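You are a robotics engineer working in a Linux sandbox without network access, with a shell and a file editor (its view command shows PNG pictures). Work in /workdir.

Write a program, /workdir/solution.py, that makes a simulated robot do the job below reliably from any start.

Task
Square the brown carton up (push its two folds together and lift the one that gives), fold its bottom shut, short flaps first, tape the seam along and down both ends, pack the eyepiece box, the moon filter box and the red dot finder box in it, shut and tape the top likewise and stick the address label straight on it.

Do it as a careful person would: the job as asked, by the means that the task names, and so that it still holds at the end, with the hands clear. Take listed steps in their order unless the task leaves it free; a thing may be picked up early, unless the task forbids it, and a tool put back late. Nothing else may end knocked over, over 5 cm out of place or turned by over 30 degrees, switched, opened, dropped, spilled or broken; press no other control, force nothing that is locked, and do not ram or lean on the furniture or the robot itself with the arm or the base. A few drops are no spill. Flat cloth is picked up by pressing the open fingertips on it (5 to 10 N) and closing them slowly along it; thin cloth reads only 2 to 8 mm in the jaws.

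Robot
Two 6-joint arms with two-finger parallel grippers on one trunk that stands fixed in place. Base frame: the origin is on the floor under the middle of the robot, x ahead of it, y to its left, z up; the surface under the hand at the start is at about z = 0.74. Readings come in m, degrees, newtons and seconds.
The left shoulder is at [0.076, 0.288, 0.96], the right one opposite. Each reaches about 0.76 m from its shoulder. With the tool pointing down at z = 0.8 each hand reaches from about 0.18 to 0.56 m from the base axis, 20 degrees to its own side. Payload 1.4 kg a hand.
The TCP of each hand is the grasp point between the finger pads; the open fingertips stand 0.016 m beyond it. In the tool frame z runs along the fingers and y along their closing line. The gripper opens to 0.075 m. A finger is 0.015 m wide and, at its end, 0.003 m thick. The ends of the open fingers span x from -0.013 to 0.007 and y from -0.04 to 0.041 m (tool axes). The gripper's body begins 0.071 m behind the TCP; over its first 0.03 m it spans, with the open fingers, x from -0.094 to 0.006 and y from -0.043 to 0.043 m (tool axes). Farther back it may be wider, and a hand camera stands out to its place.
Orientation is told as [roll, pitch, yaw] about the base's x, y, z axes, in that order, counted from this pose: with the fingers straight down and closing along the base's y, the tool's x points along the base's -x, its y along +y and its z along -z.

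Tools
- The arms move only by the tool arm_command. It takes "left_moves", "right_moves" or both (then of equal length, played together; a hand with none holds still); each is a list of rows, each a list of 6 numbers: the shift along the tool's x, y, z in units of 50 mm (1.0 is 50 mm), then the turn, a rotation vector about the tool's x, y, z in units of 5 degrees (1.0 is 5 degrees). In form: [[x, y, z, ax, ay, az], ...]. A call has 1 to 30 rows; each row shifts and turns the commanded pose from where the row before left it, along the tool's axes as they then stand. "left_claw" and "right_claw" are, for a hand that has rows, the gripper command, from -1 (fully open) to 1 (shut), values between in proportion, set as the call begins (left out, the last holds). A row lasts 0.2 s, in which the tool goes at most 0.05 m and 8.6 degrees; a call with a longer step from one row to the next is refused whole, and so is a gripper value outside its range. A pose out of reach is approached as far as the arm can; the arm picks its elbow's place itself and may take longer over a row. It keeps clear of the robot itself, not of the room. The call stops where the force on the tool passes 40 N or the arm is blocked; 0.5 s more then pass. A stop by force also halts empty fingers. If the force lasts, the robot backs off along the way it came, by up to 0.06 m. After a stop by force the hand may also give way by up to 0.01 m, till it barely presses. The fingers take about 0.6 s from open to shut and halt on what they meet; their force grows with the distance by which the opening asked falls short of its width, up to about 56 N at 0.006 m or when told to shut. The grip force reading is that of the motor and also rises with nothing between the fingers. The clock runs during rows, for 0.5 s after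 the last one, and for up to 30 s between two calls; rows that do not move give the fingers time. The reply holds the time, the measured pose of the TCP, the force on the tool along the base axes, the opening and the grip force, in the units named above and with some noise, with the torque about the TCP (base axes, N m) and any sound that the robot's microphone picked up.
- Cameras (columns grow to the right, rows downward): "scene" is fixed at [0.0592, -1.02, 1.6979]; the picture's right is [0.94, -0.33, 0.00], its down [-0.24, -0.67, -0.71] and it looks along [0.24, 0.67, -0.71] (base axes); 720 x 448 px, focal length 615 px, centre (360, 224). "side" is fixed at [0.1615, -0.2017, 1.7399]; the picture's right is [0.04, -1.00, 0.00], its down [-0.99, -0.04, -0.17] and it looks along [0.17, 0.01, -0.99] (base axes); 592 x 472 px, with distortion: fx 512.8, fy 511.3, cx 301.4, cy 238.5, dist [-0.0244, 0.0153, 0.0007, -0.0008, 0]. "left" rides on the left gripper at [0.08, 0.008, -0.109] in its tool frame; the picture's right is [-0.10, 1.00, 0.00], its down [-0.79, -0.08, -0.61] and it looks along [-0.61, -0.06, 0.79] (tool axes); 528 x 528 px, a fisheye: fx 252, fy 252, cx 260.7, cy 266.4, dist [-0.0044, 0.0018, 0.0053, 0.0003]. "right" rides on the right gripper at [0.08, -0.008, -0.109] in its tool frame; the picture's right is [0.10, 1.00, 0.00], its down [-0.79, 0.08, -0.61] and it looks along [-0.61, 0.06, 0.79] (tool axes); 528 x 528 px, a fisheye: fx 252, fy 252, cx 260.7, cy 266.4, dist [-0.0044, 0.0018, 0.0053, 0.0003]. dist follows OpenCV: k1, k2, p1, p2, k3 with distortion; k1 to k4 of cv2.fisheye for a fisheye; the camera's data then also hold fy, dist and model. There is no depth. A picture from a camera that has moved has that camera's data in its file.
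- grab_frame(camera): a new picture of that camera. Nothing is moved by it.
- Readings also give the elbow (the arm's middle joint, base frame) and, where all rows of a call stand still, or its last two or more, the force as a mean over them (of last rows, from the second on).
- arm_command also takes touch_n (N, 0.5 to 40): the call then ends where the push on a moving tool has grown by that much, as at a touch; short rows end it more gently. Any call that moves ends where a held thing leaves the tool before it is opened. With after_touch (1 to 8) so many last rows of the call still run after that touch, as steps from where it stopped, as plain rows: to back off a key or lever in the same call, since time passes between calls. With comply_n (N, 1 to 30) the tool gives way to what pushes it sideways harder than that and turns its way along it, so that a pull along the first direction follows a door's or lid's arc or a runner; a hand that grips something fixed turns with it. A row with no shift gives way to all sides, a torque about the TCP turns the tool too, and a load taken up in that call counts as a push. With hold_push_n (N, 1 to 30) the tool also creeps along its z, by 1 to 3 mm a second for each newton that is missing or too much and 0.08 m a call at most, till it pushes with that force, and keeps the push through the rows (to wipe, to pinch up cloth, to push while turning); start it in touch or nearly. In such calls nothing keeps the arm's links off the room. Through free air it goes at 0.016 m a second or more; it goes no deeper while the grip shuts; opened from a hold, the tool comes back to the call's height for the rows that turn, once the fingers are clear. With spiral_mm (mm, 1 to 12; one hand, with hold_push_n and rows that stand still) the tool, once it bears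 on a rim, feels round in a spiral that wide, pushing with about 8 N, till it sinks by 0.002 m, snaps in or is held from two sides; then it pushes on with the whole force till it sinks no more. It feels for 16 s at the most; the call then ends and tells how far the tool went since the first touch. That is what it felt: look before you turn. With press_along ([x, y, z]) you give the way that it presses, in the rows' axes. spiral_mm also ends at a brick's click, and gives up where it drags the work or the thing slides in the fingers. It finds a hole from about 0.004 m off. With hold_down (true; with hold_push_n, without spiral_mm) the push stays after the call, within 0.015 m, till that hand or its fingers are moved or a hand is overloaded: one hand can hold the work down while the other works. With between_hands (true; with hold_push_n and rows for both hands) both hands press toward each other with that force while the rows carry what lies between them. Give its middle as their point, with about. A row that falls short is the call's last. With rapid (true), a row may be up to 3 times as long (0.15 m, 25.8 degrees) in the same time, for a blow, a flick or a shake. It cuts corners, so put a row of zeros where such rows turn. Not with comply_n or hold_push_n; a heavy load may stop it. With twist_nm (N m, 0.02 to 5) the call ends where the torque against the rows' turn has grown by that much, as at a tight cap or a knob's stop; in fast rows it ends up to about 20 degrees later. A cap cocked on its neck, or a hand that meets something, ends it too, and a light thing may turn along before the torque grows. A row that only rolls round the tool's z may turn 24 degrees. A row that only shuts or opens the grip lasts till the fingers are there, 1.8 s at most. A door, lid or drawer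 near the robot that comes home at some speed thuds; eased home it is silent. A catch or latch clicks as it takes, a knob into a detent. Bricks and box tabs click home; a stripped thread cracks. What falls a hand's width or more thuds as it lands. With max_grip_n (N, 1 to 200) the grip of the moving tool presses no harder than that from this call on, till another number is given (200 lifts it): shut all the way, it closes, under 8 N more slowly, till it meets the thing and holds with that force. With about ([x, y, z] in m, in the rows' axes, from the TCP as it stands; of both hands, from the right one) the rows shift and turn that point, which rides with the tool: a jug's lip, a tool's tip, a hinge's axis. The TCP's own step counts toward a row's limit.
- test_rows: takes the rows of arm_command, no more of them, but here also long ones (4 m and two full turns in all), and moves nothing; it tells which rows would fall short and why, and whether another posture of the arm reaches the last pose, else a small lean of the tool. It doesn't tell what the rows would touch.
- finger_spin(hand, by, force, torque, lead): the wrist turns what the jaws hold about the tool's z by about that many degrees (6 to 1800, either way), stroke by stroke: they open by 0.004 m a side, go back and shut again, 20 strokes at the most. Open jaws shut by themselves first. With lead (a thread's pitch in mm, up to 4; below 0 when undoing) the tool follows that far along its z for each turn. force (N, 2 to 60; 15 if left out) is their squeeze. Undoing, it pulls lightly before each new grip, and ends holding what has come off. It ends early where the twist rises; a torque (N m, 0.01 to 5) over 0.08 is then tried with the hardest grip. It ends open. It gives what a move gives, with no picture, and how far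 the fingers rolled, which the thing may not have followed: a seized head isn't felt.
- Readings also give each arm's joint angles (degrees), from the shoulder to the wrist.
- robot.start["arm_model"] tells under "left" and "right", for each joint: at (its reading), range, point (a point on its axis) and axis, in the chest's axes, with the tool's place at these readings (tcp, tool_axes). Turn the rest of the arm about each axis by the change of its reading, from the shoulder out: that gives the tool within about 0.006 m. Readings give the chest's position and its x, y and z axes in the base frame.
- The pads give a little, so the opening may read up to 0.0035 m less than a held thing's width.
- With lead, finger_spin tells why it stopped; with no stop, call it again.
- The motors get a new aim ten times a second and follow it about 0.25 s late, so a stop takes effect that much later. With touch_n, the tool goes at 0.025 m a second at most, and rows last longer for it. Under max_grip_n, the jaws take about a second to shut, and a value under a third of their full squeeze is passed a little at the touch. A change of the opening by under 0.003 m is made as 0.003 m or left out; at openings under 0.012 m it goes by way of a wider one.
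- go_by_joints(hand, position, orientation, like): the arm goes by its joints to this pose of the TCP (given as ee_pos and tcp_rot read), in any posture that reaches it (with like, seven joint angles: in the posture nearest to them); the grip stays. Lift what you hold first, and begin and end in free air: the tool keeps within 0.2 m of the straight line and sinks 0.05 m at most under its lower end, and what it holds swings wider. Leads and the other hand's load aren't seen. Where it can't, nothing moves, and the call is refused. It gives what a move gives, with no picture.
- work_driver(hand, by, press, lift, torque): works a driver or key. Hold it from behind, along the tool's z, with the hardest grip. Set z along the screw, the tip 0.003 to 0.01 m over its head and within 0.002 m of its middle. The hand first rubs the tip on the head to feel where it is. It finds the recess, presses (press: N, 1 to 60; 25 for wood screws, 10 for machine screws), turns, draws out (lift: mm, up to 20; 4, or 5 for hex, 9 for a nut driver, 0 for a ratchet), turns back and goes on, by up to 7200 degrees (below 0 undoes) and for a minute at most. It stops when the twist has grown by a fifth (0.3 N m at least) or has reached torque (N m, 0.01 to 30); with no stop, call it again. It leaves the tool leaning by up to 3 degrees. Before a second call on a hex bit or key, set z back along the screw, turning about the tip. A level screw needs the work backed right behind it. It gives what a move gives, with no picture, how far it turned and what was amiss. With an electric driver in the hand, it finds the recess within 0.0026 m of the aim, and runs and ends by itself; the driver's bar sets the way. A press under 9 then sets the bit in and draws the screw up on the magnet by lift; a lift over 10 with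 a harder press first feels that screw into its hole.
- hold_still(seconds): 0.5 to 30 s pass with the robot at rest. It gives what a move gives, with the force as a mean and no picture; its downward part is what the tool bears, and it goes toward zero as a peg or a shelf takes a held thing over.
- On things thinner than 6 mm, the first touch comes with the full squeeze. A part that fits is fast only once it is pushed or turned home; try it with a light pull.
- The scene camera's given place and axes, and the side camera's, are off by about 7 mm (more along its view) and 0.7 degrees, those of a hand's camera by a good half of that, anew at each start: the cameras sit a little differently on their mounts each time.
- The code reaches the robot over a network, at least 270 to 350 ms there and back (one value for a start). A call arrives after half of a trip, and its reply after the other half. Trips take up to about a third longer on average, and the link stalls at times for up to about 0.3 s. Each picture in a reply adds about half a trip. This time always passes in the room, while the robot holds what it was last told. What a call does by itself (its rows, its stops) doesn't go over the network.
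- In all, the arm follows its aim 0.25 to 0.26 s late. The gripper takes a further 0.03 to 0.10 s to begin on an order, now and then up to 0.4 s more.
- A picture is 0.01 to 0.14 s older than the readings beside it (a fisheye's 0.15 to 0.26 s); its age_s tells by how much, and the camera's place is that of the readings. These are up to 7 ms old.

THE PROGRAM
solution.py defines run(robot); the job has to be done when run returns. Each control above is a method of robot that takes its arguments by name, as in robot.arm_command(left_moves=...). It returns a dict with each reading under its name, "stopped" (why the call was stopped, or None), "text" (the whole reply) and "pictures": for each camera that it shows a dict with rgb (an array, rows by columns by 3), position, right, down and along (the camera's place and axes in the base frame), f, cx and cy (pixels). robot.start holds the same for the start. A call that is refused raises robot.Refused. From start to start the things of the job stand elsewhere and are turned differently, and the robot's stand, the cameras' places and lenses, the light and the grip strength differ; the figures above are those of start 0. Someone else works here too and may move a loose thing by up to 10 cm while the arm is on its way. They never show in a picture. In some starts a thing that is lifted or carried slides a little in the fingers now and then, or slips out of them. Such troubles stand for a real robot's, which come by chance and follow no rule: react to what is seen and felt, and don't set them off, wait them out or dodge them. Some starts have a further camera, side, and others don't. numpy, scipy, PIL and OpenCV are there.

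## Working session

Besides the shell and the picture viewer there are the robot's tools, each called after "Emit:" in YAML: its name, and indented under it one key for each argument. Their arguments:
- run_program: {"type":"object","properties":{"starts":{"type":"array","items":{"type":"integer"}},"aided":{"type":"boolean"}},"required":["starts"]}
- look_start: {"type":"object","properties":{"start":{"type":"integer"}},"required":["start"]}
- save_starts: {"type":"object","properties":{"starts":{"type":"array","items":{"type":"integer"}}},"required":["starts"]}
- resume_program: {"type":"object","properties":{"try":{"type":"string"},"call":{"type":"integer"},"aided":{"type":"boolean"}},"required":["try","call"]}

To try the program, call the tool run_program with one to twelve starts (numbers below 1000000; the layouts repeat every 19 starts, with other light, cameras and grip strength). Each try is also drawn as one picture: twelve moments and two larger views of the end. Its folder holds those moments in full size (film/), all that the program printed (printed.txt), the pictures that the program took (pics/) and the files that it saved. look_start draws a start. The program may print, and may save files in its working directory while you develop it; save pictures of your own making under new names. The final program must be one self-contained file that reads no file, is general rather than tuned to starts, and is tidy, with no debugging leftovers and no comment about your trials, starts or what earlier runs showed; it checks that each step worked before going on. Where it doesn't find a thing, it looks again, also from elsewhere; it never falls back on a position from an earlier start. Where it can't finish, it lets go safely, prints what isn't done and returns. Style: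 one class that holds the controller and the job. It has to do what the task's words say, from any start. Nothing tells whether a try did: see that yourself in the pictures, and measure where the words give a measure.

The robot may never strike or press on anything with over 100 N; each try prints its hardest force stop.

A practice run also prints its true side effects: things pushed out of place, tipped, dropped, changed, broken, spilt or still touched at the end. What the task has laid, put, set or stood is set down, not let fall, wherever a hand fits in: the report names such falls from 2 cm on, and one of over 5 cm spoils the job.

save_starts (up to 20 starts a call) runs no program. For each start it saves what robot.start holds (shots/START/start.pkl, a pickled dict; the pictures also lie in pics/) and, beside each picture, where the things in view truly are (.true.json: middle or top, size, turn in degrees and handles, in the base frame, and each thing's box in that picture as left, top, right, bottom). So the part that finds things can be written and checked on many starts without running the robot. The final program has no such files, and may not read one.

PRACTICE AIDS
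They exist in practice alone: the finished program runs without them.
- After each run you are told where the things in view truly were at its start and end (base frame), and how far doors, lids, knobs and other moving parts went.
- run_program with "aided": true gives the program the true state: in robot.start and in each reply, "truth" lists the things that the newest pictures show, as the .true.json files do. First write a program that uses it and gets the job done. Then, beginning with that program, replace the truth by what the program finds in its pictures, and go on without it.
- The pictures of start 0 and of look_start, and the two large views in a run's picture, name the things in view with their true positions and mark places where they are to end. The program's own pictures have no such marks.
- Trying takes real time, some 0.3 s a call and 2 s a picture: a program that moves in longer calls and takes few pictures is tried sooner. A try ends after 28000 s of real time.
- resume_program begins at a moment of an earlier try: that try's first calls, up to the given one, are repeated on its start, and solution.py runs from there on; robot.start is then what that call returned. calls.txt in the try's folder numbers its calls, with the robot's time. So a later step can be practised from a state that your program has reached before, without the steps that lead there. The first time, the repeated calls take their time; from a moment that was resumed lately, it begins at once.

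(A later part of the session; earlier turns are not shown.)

```bash
cd /workdir; wc src/*.py; cat src/g_job.py
```

```text
   200   1153   8116 src/a_geometry.py
   125    643   4968 src/b_things.py
   381   2467  21678 src/c_vision.py
   200   1165  10119 src/d_planning.py
   322   2662  18774 src/e_strokes.py
   341   2054  19102 src/f_control.py
   671   3711  35758 src/g_job.py
  2240  13855 118515 total

    # ------------------------------------------------------------ choosing places

    def room(self, thing, *but):
        """The gap between the thing and the nearest other one, the table apart."""
        return distance(Outline(thing, 0.02).of(thing)[:, 0], self.boxes("table", *but)).min()

    def inside_edge(self, thing, along, across):
        """How far the given extent of the thing, along and across its yaw, stays from the table's front edge."""
        return thing.centre[0] - abs(along * cos(thing.yaw)) - abs(across * sin(thing.yaw)) - self.things["table"].centre[0]

    @staticmethod
    def rated(options, rate, most):
        """Of (cost, option) pairs, the one that costs least once what rate gives for its option is added."""
        best = (np.inf, None)
        for count, (cost, option) in enumerate(sorted(options, key=lambda pair: pair[0])):
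            if cost > best[0] - 0.5 or count >= most * (1 if best[0] < cost + 8 else 4):
                break
            best = min(best, (cost + rate(option), option), key=lambda pair: pair[0])
        return best

    def cheapest(self, options, rate, most=25):
        best = self.rated(options, rate, most)[1]
        if best is None:
            raise Unfinished("there is no place where the hands can get at the work")
        return best

    def best_way(self, ways, but=("carton",), beside=False):
        """The cheapest of several lists of reaches, planned."""
        return self.cheapest([(0, way) for way in ways], lambda way: self.plan(*way, but=but, beside=beside))

    def place_to_square(self):
        """Where the flat carton's folds are best to get at: where it lies, unless another place is much better."""
        carton, boxes, options = self.carton, self.boxes("carton"), [(-5, self.carton)]
        for x, y, yaw in itertools.product(np.arange(0.28, 0.53, 0.025), np.arange(-0.3, -0.08, 0.015), (-100, -90, -80)):
            there = carton.changed([0, 1, 3], (x, y, yaw))
            if self.inside_edge(there, 0.18, 0.05) > 0.02:
                options.append(((norm(there.centre - carton.centre) + abs(yaw - carton.yaw) * 0.002) / 0.05, there))

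        def rate(there):
            lack = max(0.02 - self.room(there, "carton"), 0)
            return plan(squaring(self.hands, there), boxes) + (lack / 0.008) ** 2 if lack < 0.018 else np.inf

        return self.cheapest(options, rate, 150)

    def station(self, height):
        """A place for the upright carton amid those where its seam can be taped."""
        options = []
        for x, y, yaw in itertools.product(np.arange(0.32, 0.57, 0.02), np.arange(-0.2, -0.01, 0.01), range(120, 142, 3)):
            carton = Thing(carton_parts, (x, y, height), yaw, shape=[90] + [0] * 8)
            aside = y + 0.115 - 0.008 * (yaw - 130) + 0.25 * (x - 0.4) - 0.7 * (STANDING - height)
            if abs(aside) < 0.07 and (inside := self.inside_edge(carton, 0.11, 0.08)) > -0.02:
                lack = np.hypot(max(0.07 - self.room(carton, "carton"), 0), max(0.01 - inside, 0))
                options.append(((lack / 0.02) ** 2 + (aside / 0.028) ** 2 + ((x - 0.42) / 0.06) ** 2 + ((yaw - 129) / 10) ** 2, carton))
        return self.cheapest(options, self.taping_cost, 12)

    # ------------------------------------------------------------ squaring the carton and standing it up

    def drag(self, target):
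        reaches = dragging(self.hands, self.carton, target)
        self.begin(*self.best_way([reaches]))
        self.carry_on(reaches, 1, 3)
        self.carry_on(reaches, 3, speed=STEADY)
        self.track(target)

    def push_folds(self, slant):
        """Pushes the carton's two folds together and lifts the one that gives."""
        def span():
            return norm(self.where(lifter, lifter.steps[4]) - self.where(stop, stop.steps[4]))

        stop, lifter = reaches = self.best_way([squaring(self.hands, self.carton, slant)])
        carton, along = self.carton, heading(self.carton.yaw)
        self.begin(*reaches)
        self.feel({reach: reach.steps[1] for reach in reaches})
        opened = self.carry_on(reaches, 2, 4) and span() > norm(np.subtract(*folds(carton))) - 0.8 * OVERLAP
        if opened:
            for reach in reaches:
                reach.bias += along * dot(self.where(reach, reach.steps[4]) - reach.steps[4].point, along)
            self.carry_on(reaches, 4, 8, 0.06, rest=3)
            before = span()
            opened = self.carry_on(reaches, 8, 12, 0.07) and (0.012 if carton.state[CORNER] < 30 else -0.02) < before - span() < 0.05
        if opened:
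            self.carry_on(reaches, 12, None, 0.08, rest=3)
            self.withdraw({LEFT: 0.005 * Z, RIGHT: 0.15 * along})
            carton = carton.changed(slice(2), (carton.centre + self.where(stop, stop.steps[4]) - folds(carton)[0])[:2])
        else:
            self.follow({reach: [reach.steps[4]._replace(force=ZERO)] for reach in reaches}, 0.07)
        self.withdraw({LEFT: 0.02 * Z - 0.02 * along, RIGHT: 0.02 * Z + 0.02 * along})
        self.track(*(lying(carton, corner) for corner in np.arange(2, 68, 5)[::-1 if opened else 1]))

    def overbend(self):
        """Takes the walls so far past square that they spring back to about square."""
        reaches = self.best_way([overbending(self.hands, self.carton)])
        self.begin(*reaches)
        self.carry_on(reaches, 1, 3)
        self.carry_on(reaches, 3, 7, 0.06)
        self.carry_on(reaches, 7, 10, 0.12)
        self.call("hold_still", seconds=8 if self.carton.state[CORNER] > 70 else 3)
        self.carry_on(reaches, 10, speed=STEADY)
        self.track(*(lying(self.carton, corner) for corner in range(88, 30, -5)))

    def square(self):
        for slant in (-7, -11, -3):
            for _ in range(3 if self.carton.state[CORNER] < 15 else 0):
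                target = self.place_to_square()
                if target is self.carton:
                    break
                self.drag(target)
            if self.carton.state[CORNER] < 52:
                self.push_folds(slant)
            if 52 <= self.carton.state[CORNER] < 81:
                self.overbend()
            if self.carton.state[CORNER] >= 81:
                return
        if self.carton.state[CORNER] < 76:
            raise Unfinished("the carton could not be squared")

    def swing(self, cartons, pivot):
        """Carries the carton, between two fingertips, through these poses and lets go."""
        def span():
            return norm(np.subtract(*(self.where(reach, reach.steps[1]) for reach in reaches)))

        reaches = self.best_way([squeezing(self.hands, cartons, pivot, follow) for follow in (1, 0.7, 0.4)])
        self.begin(*reaches)
        self.settle({reach: reach.steps[0] for reach in reaches})
        self.carry_on(reaches, 1, 3)
        self.feel({reach: reach.steps[2] for reach in reaches})
        held = span()
        for index in range(3, len(cartons) + 2):
            if not self.carry_on(reaches, index, index + 1, 0.07) or span() < held - 0.025:
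                break
        self.follow({reach: [reach.steps[index]._replace(force=ZERO)] for reach in reaches})
        self.withdraw({reach.hand.name: -0.03 * reach.steps[index].way for reach in reaches})

    def taping_cost(self, carton):
        return sum(plan(way, self.boxes("carton")) for way in taping(self.hands, carton))

    def shift(self, target):
        """Shifts the upright carton as far towards the target as the hands can take it in one go."""
        def poses(share):
            return [between(self.carton, target, part) for part in np.linspace(0, share, 4)]

        share = self.cheapest([(12 * (1 - share), share) for share in (1, 0.7, 0.5, 0.3)], lambda share: min(
            plan(squeezing(self.hands, poses(share), ZERO, follow), self.boxes("carton")) for follow in (1, 0.4)))
        self.swing(poses(share), ZERO)
        self.track(poses(share)[-1])

    def bring_to_station(self):
        for _ in range(4):
            if (cost := self.taping_cost(self.carton)) < 7:
                return
            station = self.station(self.carton.centre[2])
            if cost < self.taping_cost(station) + 4:
                return
            self.shift(station)
        raise Unfinished("the carton could not be brought to where it can be taped")

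    def raisings(self, start, end):
        """Ways to take the lying carton by its upper long flap and to stand it up, each after what it costs."""
        swept = [box for carton in raising(start, end, 0) for box in carton.boxes]
        return [((bend / 6) ** 2, [pinching(self.hands[name], raising(start, end, bend), NEAR, aside), waiting(self.hands[OTHER[name]], swept)])
                for bend, aside, name in itertools.product((0, 5, 9, 14), (0, -0.05, 0.05), HANDS)]

    def stand_up(self, choose_place):
        """Stands the lying carton at a place with the end up that faces the robot."""
        if not self.lies():
            return
        start, station = self.carton, choose_place()
        end = start.changed(slice(6), station.state[:6]).changed(3, station.yaw - 180)
        holder, idle = self.cheapest(self.raisings(self.carton, end), lambda way: self.plan(*way, but=["carton"]))
        self.begin(holder, idle)
        self.settle({holder: holder.steps[0]})
        self.settle({holder: holder.steps[1]})
        self.grip(holder.hand.set(0), 35)
        self.carry_on([holder], 2, -2, STEADY)
        self.settle({holder: holder.steps[-2]})
        self.grip(holder.hand)
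        self.carry_on([holder], -1, speed=STEADY)
        self.track(end.changed(3, station.yaw), scans=() if end.state[FLAPS + 4] else [(CORNER, range(70, 111, 3))], instead=start)
        if self.lies():
            raise Unfinished("the carton did not stand up")

    def lies(self):
        return self.carton.state[5] == 90

    def lay_down(self):
        """Lays the carton, which stands on its top flaps, on a long wall with those flaps towards the robot."""
        if self.lies():
            return
        standing, station = self.carton, self.packing_place()
        start = Thing(carton_parts, self.carton.centre, self.carton.yaw - 180, 0, 180, [90] + [0] * 4 + [90] * 4)
        boxes, options = self.boxes("carton"), []
        pivot, upright = vec(0, 0.035, -0.02), start.changed(slice(6), station.state[:6] - 180 * np.eye(6)[3])
        for x, y, yaw in itertools.product(np.arange(0.46, 0.59, 0.015), np.arange(-0.24, -0.03, 0.02), (-90, -80, -70, -60)):
            end = start.changed(slice(6), (x, y, GROUND + WIDTH / 2, yaw, 0, 90))
            if self.inside_edge(end, 0.105, 0.126) > 0.01:
                options.append((((x - 0.48) / 0.03) ** 2 + ((y - start.centre[1]) / 0.07) ** 2 + ((yaw + 75) / 20) ** 2, end))

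        def rate(end):
            poses = laying(start, end)
            lack = max(0.03 - min(self.room(pose, "carton") for pose in poses[1::2]), 0)
            cost = (lack / 0.008) ** 2 + (plan(squeezing(self.hands, poses, pivot, 0.7), boxes) if lack < 0.022 else np.inf)
            return cost + min(plan(way, boxes) + bend for bend, way in self.raisings(end, upright)[::6]) if cost < FEASIBLE else np.inf

        end = self.rated(options, rate, 30)[1]
        if end:
            self.swing(laying(start, end), pivot)
            self.track(end, instead=standing)
        else:
            self.shift(self.station(STANDING))
        if not self.lies():
            raise Unfinished("the carton does not lie yet")

    # ------------------------------------------------------------ flaps

    def bend(self, ways, seconds):
        """Takes the fingertips round with their flaps, harder where those lag, and after some seconds back again."""
        reaches = self.best_way(ways)
        folds = [reach for reach in reaches if isinstance(reach, Fold)]
        self.begin(*reaches)
        self.settle({reach: reach.steps[1] for reach in reaches})
        angles, goal, wall = [np.mean([fold.start for fold in folds])], folds[0].goal, self.carton.boxes[folds[0].flap].axes
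        lead = angles[0] - 8
        while angles[-1] < goal - 4 and (len(angles) < 7 or angles[-1] > angles[-6] + 5):
            lead = min(lead + 16, angles[-1] + 16, goal)
            steps = {reach: reach.step(lead) for reach in reaches}
            if not self.follow({reach: [step] for reach, step in steps.items()}, 0.06):
                break
            tips = {reach: self.where(reach, step, FLEX) for reach, step in steps.items()}
            shift = sum(tips[reach] - reach.point for reach in reaches if reach not in folds) * np.ones(3) @ wall[:, 1] * wall[:, 1]
            angles.append(np.mean([fold.angle(tips[fold] - shift) for fold in folds]))
            for reach in reaches:
                miss = (reach.step(angles[-1]).point - tips[reach]) @ wall
                reach.bias = np.clip(reach.bias + wall @ (miss * (0.7, 0.5, 0.25)), -0.04, 0.04)
            for fold in folds:
                fold.effort = np.clip(fold.effort + 0.1 * (lead - angles[-1]), -1, 5)
        self.call("hold_still", seconds=seconds)
        for reach in reaches:
            reach.bias = ZERO
        back = np.linspace(angles[-1], 0.45 * angles[-1], 5)
        self.follow({reach: [*(reach.step(angle, 0.003) for angle in back), reach.step(back[-1], 0.02, 0.02)] for reach in reaches}, STEADY)
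        rest, flaps = np.interp(seconds, (0, 4, 10), (0.52, 0.6, 0.63)) * angles[-1], [fold.flap for fold in folds]
        self.track(flaps_at(self.carton, flaps, rest),
                   scans=[(FLAPS + flap, np.arange(rest + 5, min(angles[0], rest - 20) - 4, -4)) for flap in flaps])

    def grip(self, hand, force=200):
        """Opens or shuts a hand where it stands and returns the opening that it reaches."""
        self.hands[hand.name] = hand
        claw = 1 if hand.held else 1 - 2 * hand.width / OPEN
        self.call("arm_command", **{f"{hand.name}_moves": [[0] * 6] * 4, f"{hand.name}_claw": claw}, max_grip_n=force)
        return self.reading[f"{hand.name}_grip_width"]

    def fold(self, flaps, least, seconds):
        """Folds each of the flaps that is not yet at the least angle."""
        for flap in flaps:
            if self.carton.state[FLAPS + flap] < least:
                self.bend([folding(self.hands, self.carton, name, flap) for name in HANDS], seconds)
                self.check_flaps([flap], least)

    def check_flaps(self, flaps, least):
        if min(self.carton.state[FLAPS + flap] for flap in flaps) < least:
            raise Unfinished("a flap sprang back")

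    def fold_short_flaps(self):
        """The long flaps only get over the short ones if those rest level."""
        self.fold(ENDS, 30, 0.5)
        for _ in range(2):
< truncated lines 277-383 >
..._costs(name, self.carton)
        if self.taking_cost(name, [self.things[name]], costs, self.carton) > min(costs.values()) + 7:
            self.restage(name, costs)
        self.take(name, LEFT, self.box_ways([self.things[name]], costs), width, force=35)
        reach = self.cheapest(stowing(self.hands[LEFT], self.carton, *self.stowage(name)), lambda reach: self.plan(reach, beside=True), 30)
        self.begin(reach)
        self.aim_at("carton", reach)
        self.settle({reach: reach.steps[1]}, STEADY)
        self.carry_on([reach], 2, speed=0.06)
        if self.where(reach, reach.steps[2])[2] > reach.steps[2].point[2] + 0.025:
            self.follow({reach: reach.steps[1::-1]}, STEADY)
            raise Unfinished(f"the {name} caught on its way into the carton")
        self.set_down(reach, width + 0.006)

    def stow(self, name):
        def place():
            return (self.things[name].centre - self.carton.centre) @ self.carton.axes

        self.find(name, LEFT)
        if (abs(place()) > vec(LENGTH, WIDTH, HEIGHT) / 2).any():
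            self.lower_in(name)
            sight = self.track(self.carton, sides={LEFT: Z})
            box, score = sight.locate([raised(self.things[name], -0.008)], (0.035, 0.035, 30), (0.01, 0.01, 0.004, 5), self.carton.boxes)
            if score < 0.25:
                raise Unfinished(f"the {name} does not show in the carton")
            self.things[name] = box
        self.packed.append(place())
        del self.things[name]

    # ------------------------------------------------------------ taping

    def gun_rest(self):
        """A place near the gun's own where it lies turned so that it can be taken for taping."""
        home, options = self.gun_home or self.things["gun"], []
        for x, y, yaw in itertools.product(np.arange(-0.09, 0.03, 0.02), np.arange(-0.02, 0.09, 0.02), range(35, 76, 10)):
            gun = home.changed([0, 1, 3], (*(home.centre[:2] + (x, y)), yaw))
            if self.inside_edge(gun, 0, 0) > 0.06:
                options.append(((max(0.12 - self.room(gun, "gun"), 0) / 0.03) ** 2 + (np.hypot(x, y - 0.02) / 0.05) ** 2, gun))
        boxes = self.boxes("gun")
        return self.cheapest(options, lambda gun: sum(plan(self.gun_ways([gun], grip), boxes) for grip in (TURNING_GRIP, TAPING_GRIP)), 60)

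    def gun_ways(self, guns, grip):
        return [taking(self.hands[RIGHT].set(GUN_OPENING), guns, grip)]

    def take_gun(self, grip, *targets):
        self.take("gun", RIGHT, self.gun_ways([self.things["gun"], *targets], grip), HANDLE, GUN_WEIGHT)
        self.gun_home = self.gun_home or self.load.origin

    def move_gun(self, target):
        self.take_gun(TURNING_GRIP, target)
        self.put(target)
        self.find("gun", RIGHT)

    def return_gun(self):
        if self.gun_home:
            self.find("gun", RIGHT)
            self.move_gun(self.gun_home)
            gun = self.things["gun"]
            if norm(gun.centre - self.gun_home.centre) > 0.025 or abs(wrapped(gun.yaw - self.gun_home.yaw)) > 15:
                raise Unfinished("the gun is not back in its place")

    def line_up(self, *guns):
        """Looks along the seam at the gun, and makes up for how far its roller truly is to one side."""
        arm, held, holding, across = self.arm(RIGHT), self.held(RIGHT), self.hands[RIGHT], heading(self.carton.yaw + 90)
        roller, spread = held.centre + held.axes @ ROLLER, vec(0.012, 0.012, 0.008, 3, 3, 3)
        gun = Thing(partial(placed, held.boxes, -roller, np.eye(3)), roller, colour="red")
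        self.face(roller + 0.04 * Z, {LEFT: heading(self.carton.yaw) + 0.8 * Z}, 0.2)
        self.hands[RIGHT] = holding.set(holding.width)
        sight = self.glance([LEFT])
        self.hands[RIGHT] = holding
        carton = sight.locate([self.carton], (0.014, 0.014, 0), others=gun.boxes)[0]
        gun = sight.locate([gun], (0.03, 0.03, 0), spread, carton.boxes)[0]
        (carton, gun), scores = sight.fit([carton, gun], [ON_TABLE, spread], reaches=(3, 2, 2))
        if min(scores) > 0.3:
            error = (gun.centre - carton.centre) @ carton.axes[:, 1] - (roller - self.carton.centre) @ across
            for reach in guns:
                reach.at = (roller + error * across - arm.tcp) @ arm.axes
        return carton, gun, scores, roller

    def roll(self, gun, steps, speed=GENTLE, rest=0):
        """Rolls the gun through the steps and steers it back onto the seam after each."""
        across = heading(self.carton.yaw + 90)
        for step in steps:
            self.follow({gun: [step]}, speed, 0.7 * np.outer(across, across), rest)

    def roll_onto_top(self, gun, below, above):
        """Feels for the wall at the step below its edge, and rolls round that edge, higher each time it catches."""
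        seam = heading(self.carton.yaw)
        self.roll(gun, [below], 0.07)
        start = self.where(gun, below)
        gun.bias = gun.bias + seam * dot(start - below.point, seam)
        for lift in range(4):
            self.follow({gun: [above._replace(point=above.point + lift * (0.005 * Z + 0.003 * seam))]}, 0.03)
            if dot(self.where(gun, above) - start, seam) > 0.011:
                return
        raise Unfinished("the gun's roller caught on an edge")

    def roll_off_top(self, gun, edge):
        """Rolls on till the roller drops off the top, and takes its last place there for the edge."""
        seam, top = heading(self.carton.yaw), self.where(gun, edge)
        for shift in np.arange(-0.016, 0.05, 0.011):
            self.roll(gun, [edge._replace(point=edge.point + shift * seam)])
            if self.where(gun, edge)[2] < top[2] - 0.008:
                miss = top + 0.0036 * Z - edge.point
                gun.bias = gun.bias + seam * dot(miss, seam) + Z * miss[2]
                return
            top = self.where(gun, edge)
        raise Unfinished("the gun's roller did not get off the top")

    def lay_tape(self):
        (gun, astride), (onward, beside) = stages = taping(self.hands, self.carton)
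        for reaches in stages:
            self.plan(*reaches, but=["carton"])
        seam = heading(self.carton.yaw)
        self.begin(gun, astride)
        self.settle({gun: gun.steps[0]})
        self.line_up(gun, onward)
        self.begin(astride)
        self.settle({gun: gun.steps[1], astride: astride.steps[0]}, STEADY)
        self.carry_on([astride], 1, 2, 0.06)
        self.hands[LEFT] = astride.hand.set(0.054)
        self.carry_on([astride], 2)
        self.carton, self.sounds, free = flaps_at(self.carton, range(4), 90), "", gun.bias
        self.roll(gun, gun.steps[2:3], rest=3)
        self.roll(gun, gun.steps[3:5])
        self.roll_onto_top(gun, *gun.steps[5:7])
        self.roll(gun, gun.steps[7:])
        if "rip" not in self.sounds or norm(self.where(gun, gun.steps[-1]) - gun.steps[-1].point) > 0.04:
            raise Unfinished("the tape did not get onto the top")
        self.follow({astride: astride.steps[::-1]}, 0.12)
        self.line_up(onward)
        self.begin(beside)
        onward.bias = gun.bias + seam * dot(free - gun.bias, seam)
        self.roll(onward, onward.steps[1:4], 0.07)
        self.settle({beside: beside.steps[3]}, STEADY, 0.005)
        self.carry_on([beside], 4, speed=STEADY)
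        self.roll_off_top(onward, onward.steps[4])
        self.roll(onward, onward.steps[5:8])
        self.carry_on([onward], 8, 10)
        self.carry_on([onward], 10, speed=STEADY)
        self.follow({beside: beside.steps[:1:-1]}, 0.12)

    def taped(self):
        """Whether the tape shows along the seam and down the end where it was cut."""
        shut = flaps_at(self.carton, range(4), 90)
        sight = self.track(shut, scans=[(FLAPS + flap, range(90, 39, -10)) for flap in (FAR, NEAR)],
                           sides={**SIDES, LEFT: heading(shut.yaw) + 0.7 * Z}, away=0.25)
        spots = [(along, LID, Z) for along in np.linspace(-0.09, 0.09, 7)]
        spots += [(LENGTH / 2 + PLY, LID - down, X) for down in (0.015, 0.025, 0.035)]
        for along, up, normal in spots:
            points = self.carton.centre + vec(*[(along, across, up) for across in (-0.011, 0.011, -0.046, 0.046)]) @ self.carton.axes.T
            if sight.redder(points[:2], points[2:], self.carton.axes @ normal) < 0.2:
                return False
        self.carton = flaps_at(self.carton, range(4), 90)
        return True

    def tape(self):
        if self.carton.state[FLAPS + FAR] == 90 and self.taped():
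            return
        self.fold_long_flaps()
        self.bring_to_station()
        self.find("gun", RIGHT)
        if plan(self.gun_ways([self.things["gun"]], TAPING_GRIP), self.boxes("gun")) > 8:
            self.move_gun(self.gun_rest())
        self.take_gun(TAPING_GRIP)
        self.lay_tape()
        self.put(self.load.origin)
        if not self.taped():
            raise Unfinished("the tape does not run all the way")

    # ------------------------------------------------------------ labelling

    def label_place(self, aside):
        """The label on the top, along the seam and mostly on one flap."""
        return Thing(solid, self.carton.centre + self.carton.axes @ vec(0, aside, LID + LABEL[2]), self.carton.yaw + 90, shape=LABEL, colour="white")

    def label_way(self):
        """The best grip on the label and the best side of the seam for it."""
        def rate(option):
            return (plan([peeling(self.hands[LEFT], self.things["feeder"], option[0])], self.boxes("feeder"))
                    + plan([labelling(self.hands[LEFT], self.label_place(option[1]), option[0])], self.boxes()))

        return self.cheapest([((azimuth / 25) ** 2, (label_grip(azimuth, flip), aside))
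                              for azimuth in range(-60, 46, 15) for flip in (0, 180) for aside in (0.024, -0.024)], rate, 32)

    def shows_label(self, label, sight):
        spots = label.centre + vec(*itertools.product((-0.025, 0, 0.025), (-0.01, 0.015, 0.04), [0.001])) @ label.axes.T
        return sight.share(spots, "white", self.boxes("feeder", "carton")) > 0.3

    def peel_label(self, grip):
        feeder = self.things["feeder"]
        peeler, = self.best_way([[peeling(self.hands[LEFT], feeder, grip)]], ["feeder"], beside=True)
        self.begin(peeler)
        self.aim_at("feeder", peeler)
        self.settle({peeler: peeler.steps[1]})
        label = Thing(solid, ZERO, shape=LABEL, colour="white")
        self.grip(peeler.hand.set(0, in_tool(label, PINCH - TIP * grip[:, 2], grip)))
        self.load = Load("label", LEFT, self.held(LEFT), 0.02)
        self.carry_on([peeler], 2)

    def held(self, hand):
        """The thing in the hand, where it is now."""
        arm, held = self.arm(hand), self.hands[hand].held
        return held.posed(arm.tcp + arm.axes @ held.centre, arm.axes @ held.axes)

    def press(self, label, places):
        """Presses on the label at these places along it, and stays on the last."""
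        presser, = self.best_way([[pressing(self.hands[RIGHT], label, places, 8)]], beside=True)
        self.begin(presser)
        self.carry_on([presser], 1, -1)

    def hover_label(self, goal, grip):
        layer, = self.best_way([[labelling(self.hands[LEFT], goal, grip)]], ())
        layer.hand = self.hands[LEFT]
        self.begin(layer)
        return layer

    def stick_label(self):
        self.park(RIGHT)
        self.find("feeder", LEFT)
        grip, aside = self.label_way()
        self.peel_label(grip)
        self.hover_label(self.label_place(aside), grip)
        if self.shows_label(self.things["feeder"], self.track(self.carton, sides={RIGHT: SIDES[RIGHT]})):
            self.grip(self.hands[LEFT].set(0.02))
            self.load = None
            raise Unfinished("the label stayed on its feeder")
        goal = self.label_place(aside)
        layer = self.hover_label(goal, grip)
        self.settle({layer: layer.steps[0]})
        layer.axes = turn(Z, wrapped(goal.yaw - self.held(LEFT).yaw, 180)) @ layer.axes
        self.carry_on([layer], 1, 4)
        self.press(goal, (0.045, 0.026, 0.007))
        self.grip(layer.hand.set(0.014))
        layer.hand, self.load = self.hands[LEFT], None
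        self.carry_on([layer], 4, 5)
        self.carry_on([layer], 5, speed=STEADY)
        self.withdraw({RIGHT: 0.02 * Z})
        self.park(LEFT)
        self.press(goal, (-0.012, -0.03, -0.047))
        self.withdraw({RIGHT: 0.04 * Z})

    def check_label(self):
        sight = self.track(self.carton)
        label, score = sight.locate([self.label_place(0)], (0.05, 0.05, 20))
        if score < 0.45 or abs(wrapped(label.yaw - self.carton.yaw - 90, 180)) > 5:
            raise Unfinished("the label is not straight on the carton")

    # ------------------------------------------------------------ the whole job

    def let_go(self):
        """Takes the hands off the work and puts a load back where it came from."""
        self.withdraw({name: 0.035 * Z - 0.02 * self.arm(name).axes[:, 2] for name in HANDS})
        if self.load:
            self.put(self.load.origin)

    def steps(self):
        def shutting(end):
            return [(f"fold the short {end} flaps", self.fold_short_flaps), (f"fold the long {end} flaps", self.fold_long_flaps),
                    (f"tape the {end}", self.tape)]

        return [("find the things", self.survey), ("square the carton up", self.square),
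                ("stand it bottom up", partial(self.stand_up, partial(self.station, STANDING))), *shutting("bottom"),
                ("lay it down", self.lay_down), ("stand it on its bottom", partial(self.stand_up, self.packing_place)),
                *((f"pack the {name}", partial(self.stow, name)) for name in STOWAGE),
                ("bring it to where it can be taped", self.bring_to_station), *shutting("top"),
                ("put the tape gun back", self.return_gun), ("stick the label on", self.stick_label),
                ("check the label", self.check_label), ("take the hands away", partial(self.park, *HANDS))]

    def do(self, words, step):
        """Tries a step till it works, a few times at most and each time in another way, and says whether it did."""
        self.failed = ()
        for attempt in range(5):
            try:
                self.begun = ()
                if attempt and "carton" in self.things:
                    self.track(self.carton)
                step()
                return True
            except Unfinished as trouble:
                print(f"Trying to {words}: {trouble}.")
            self.failed += self.begun
            with contextlib.suppress(Unfinished):
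                self.let_go()
        return False

    def run(self):
        steps = self.steps()
        while steps and self.do(*steps[0]):
            del steps[0]
        if steps:
            with contextlib.suppress(Unfinished):
                self.park(*HANDS)
            print("Not done: " + "; ".join(words for words, _ in steps) + ".")


def run(robot):
    Job(robot).run()
```

```bash
cd /workdir; sed -n 272,390p src/g_job.py
```

```text
    def fold_long_flaps(self):
        self.fold((FAR, NEAR), 39, 2)

    # ------------------------------------------------------------ taking things and putting them down

    def take(self, name, hand, ways, width, weight=0.0, force=200):
        """Takes a thing in the best of the given ways and lifts it."""
        self.park(OTHER[hand])
        reach, = self.best_way([[way] for way in ways], [name], beside=True)
        self.begin(reach)
        thing = self.aim_at(name, reach)
        above, around = reach.steps[:2]
        self.follow({reach: [above, around._replace(point=around.point + 0.012 * Z)]}, STEADY)
        self.settle({reach: around})
        arm = self.arm(hand)
        if abs(self.grip(reach.hand.set(width, in_tool(thing, arm.tcp, arm.axes), weight), force) - width) > 0.007:
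            self.grip(reach.hand)
            self.follow({reach: [above]}, STEADY)
            raise Unfinished(f"the fingers missed the {name}")
        self.load = Load(name, hand, self.things.pop(name), reach.hand.width)
        self.follow({reach: [above]}, 0.06)

    def set_down(self, reach, opening):
        """Lowers the load from the last step of the reach, which is just above its place, and lets go."""
        holding, last = reach.hand, reach.steps[-1]
        self.hands[holding.name] = holding.set(holding.width, holding.held)
        self.follow({reach: [last._replace(point=last.point - HOVER * Z)]})
        self.grip(holding.set(opening))
        self.things[self.load.name], self.load = holding.held.posed(last.point - HOVER * Z, last.twist).changed([4, 5], 0), None
        self.follow({reach: reach.steps[::-1]}, 0.12)

    def put(self, target):
        reach = placing(self.hands[self.load.hand], [raised(target, 0.06), raised(target, HOVER)])
        self.begin(reach)
        self.settle({reach: reach.steps[0]})
        self.carry_on([reach], 1, speed=STEADY)
        self.set_down(reach, self.load.opening)

    def park(self, *names):
        self.begin(*self.best_way([[waiting(self.hands[name]) for name in names]], (), len(names) == 1))

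    # ------------------------------------------------------------ packing

    def stowage(self, name):
        """The place for a box: beside the first one that was packed, or on top of it."""
        (along, *rest), offset = STOWAGE[name], self.packed[0][0] if self.packed else 0
        return along + np.clip(0.7 * offset, -0.005, 0.006), *rest

    def stowing_costs(self, name, carton):
        """What it costs to stow the box with each of the grips."""
        box, boxes, costs = Thing(solid, ZERO, shape=GOODS[name][0]), self.boxes(name, "carton") + carton.boxes, {}
        for grip in STOWING_GRIPS:
            holding = self.hands[LEFT].set(box.state[6] + 0.006, in_tool(box, *box_grip(box, *grip)))
            costs[grip] = self.rated(stowing(holding, carton, *self.stowage(name)), lambda reach: plan([reach], boxes), 30)[0]
        return costs

    def box_ways(self, boxes, costs):
        """Ways to take a box, given in one or more poses, with each of the grips, whose further costs are given."""
        for (grip, cost), flip in itertools.product(costs.items(), (0, 180)):
            reach = taking(self.hands[LEFT].set(boxes[0].state[6] + 0.012), [box.changed(3, box.yaw + flip) for box in boxes],
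                           box_grip(boxes[0], *grip))
            reach.dislike += cost
            yield reach

    def taking_cost(self, name, boxes, costs, carton):
        return min(plan([way], self.boxes(name, "carton") + carton.boxes) for way in self.box_ways(boxes, costs))

    def packing_place(self):
        """A place for the open carton where the left hand can reach its floor and, if possible, the goods beside it."""
        station, options = flaps_at(self.station(RESTING), range(4, 8), 90), []
        for x, y, yaw in itertools.product(np.arange(0.3, 0.53, 0.02), np.arange(-0.21, 0.02, 0.02), range(105, 156, 10)):
            carton = station.changed([0, 1, 3], (x, y, yaw))
            beyond = max(np.hypot(x - 0.06, y - 0.3) - 0.49, 0)
            if beyond < 0.1 and self.inside_edge(carton, 0.11, 0.08) > -0.01 and (room := self.room(carton, "carton")) > 0.025:
                options.append(((beyond / 0.035) ** 2 + (max(0.08 - room, 0) / 0.02) ** 2 + (norm(carton.centre - station.centre) / 0.1) ** 2, carton))

        def rate(carton):
            total = plan(squeezing(self.hands, [carton], ZERO, 1), self.boxes("carton"))
            for name in GOODS:
                if total < np.inf:
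                    costs = self.stowing_costs(name, carton)
                    total += min(self.taking_cost(name, [self.things[name]], costs, carton), min(costs.values()) + 9)
            return total

        return self.cheapest(options, rate)

    def restage(self, name, costs):
        """Moves a box to a free place on the table from which it can be taken for stowing."""
        box, options = self.things[name], []
        for x, y, yaw in itertools.product(np.arange(0.26, 0.5, 0.03), np.arange(0.1, 0.42, 0.03), range(-90, 91, 30)):
            there = box.changed(slice(4), (x, y, TABLE + box.state[8] / 2, box.yaw + yaw))
            if self.inside_edge(there, 0.02, 0.05) > 0.02 and self.room(there, name) > 0.03:
                options.append(((norm(there.centre - box.centre) / 0.15) ** 2 + (yaw / 90) ** 2, there))
        leans = {(lean, box.state[7] / 2): (lean / 30) ** 2 for lean in range(-45, 31, 15)}
        there = self.cheapest(options, lambda there: self.taking_cost(name, [there], costs, self.carton)
                              + self.taking_cost(name, [box, there], leans, self.carton))
        self.take(name, LEFT, self.box_ways([box, there], leans), box.state[6], force=35)
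        self.put(there)
        self.find(name, LEFT)

    def lower_in(self, name):
        width, costs = GOODS[name][0][0], self.stowing_costs(name, self.carton)
        if self.taking_cost(name, [self.things[name]], costs, self.carton) > min(costs.values()) + 7:
            self.restage(name, costs)
        self.take(name, LEFT, self.box_ways([self.things[name]], costs), width, force=35)
        reach = self.cheapest(stowing(self.hands[LEFT], self.carton, *self.stowage(name)), lambda reach: self.plan(reach, beside=True), 30)
        self.begin(reach)
        self.aim_at("carton", reach)
        self.settle({reach: reach.steps[1]}, STEADY)
        self.carry_on([reach], 2, speed=0.06)
        if self.where(reach, reach.steps[2])[2] > reach.steps[2].point[2] + 0.025:
            self.follow({reach: reach.steps[1::-1]}, STEADY)
            raise Unfinished(f"the {name} caught on its way into the carton")
        self.set_down(reach, width + 0.006)

    def stow(self, name):
        def place():
            return (self.things[name].centre - self.carton.centre) @ self.carton.axes
```

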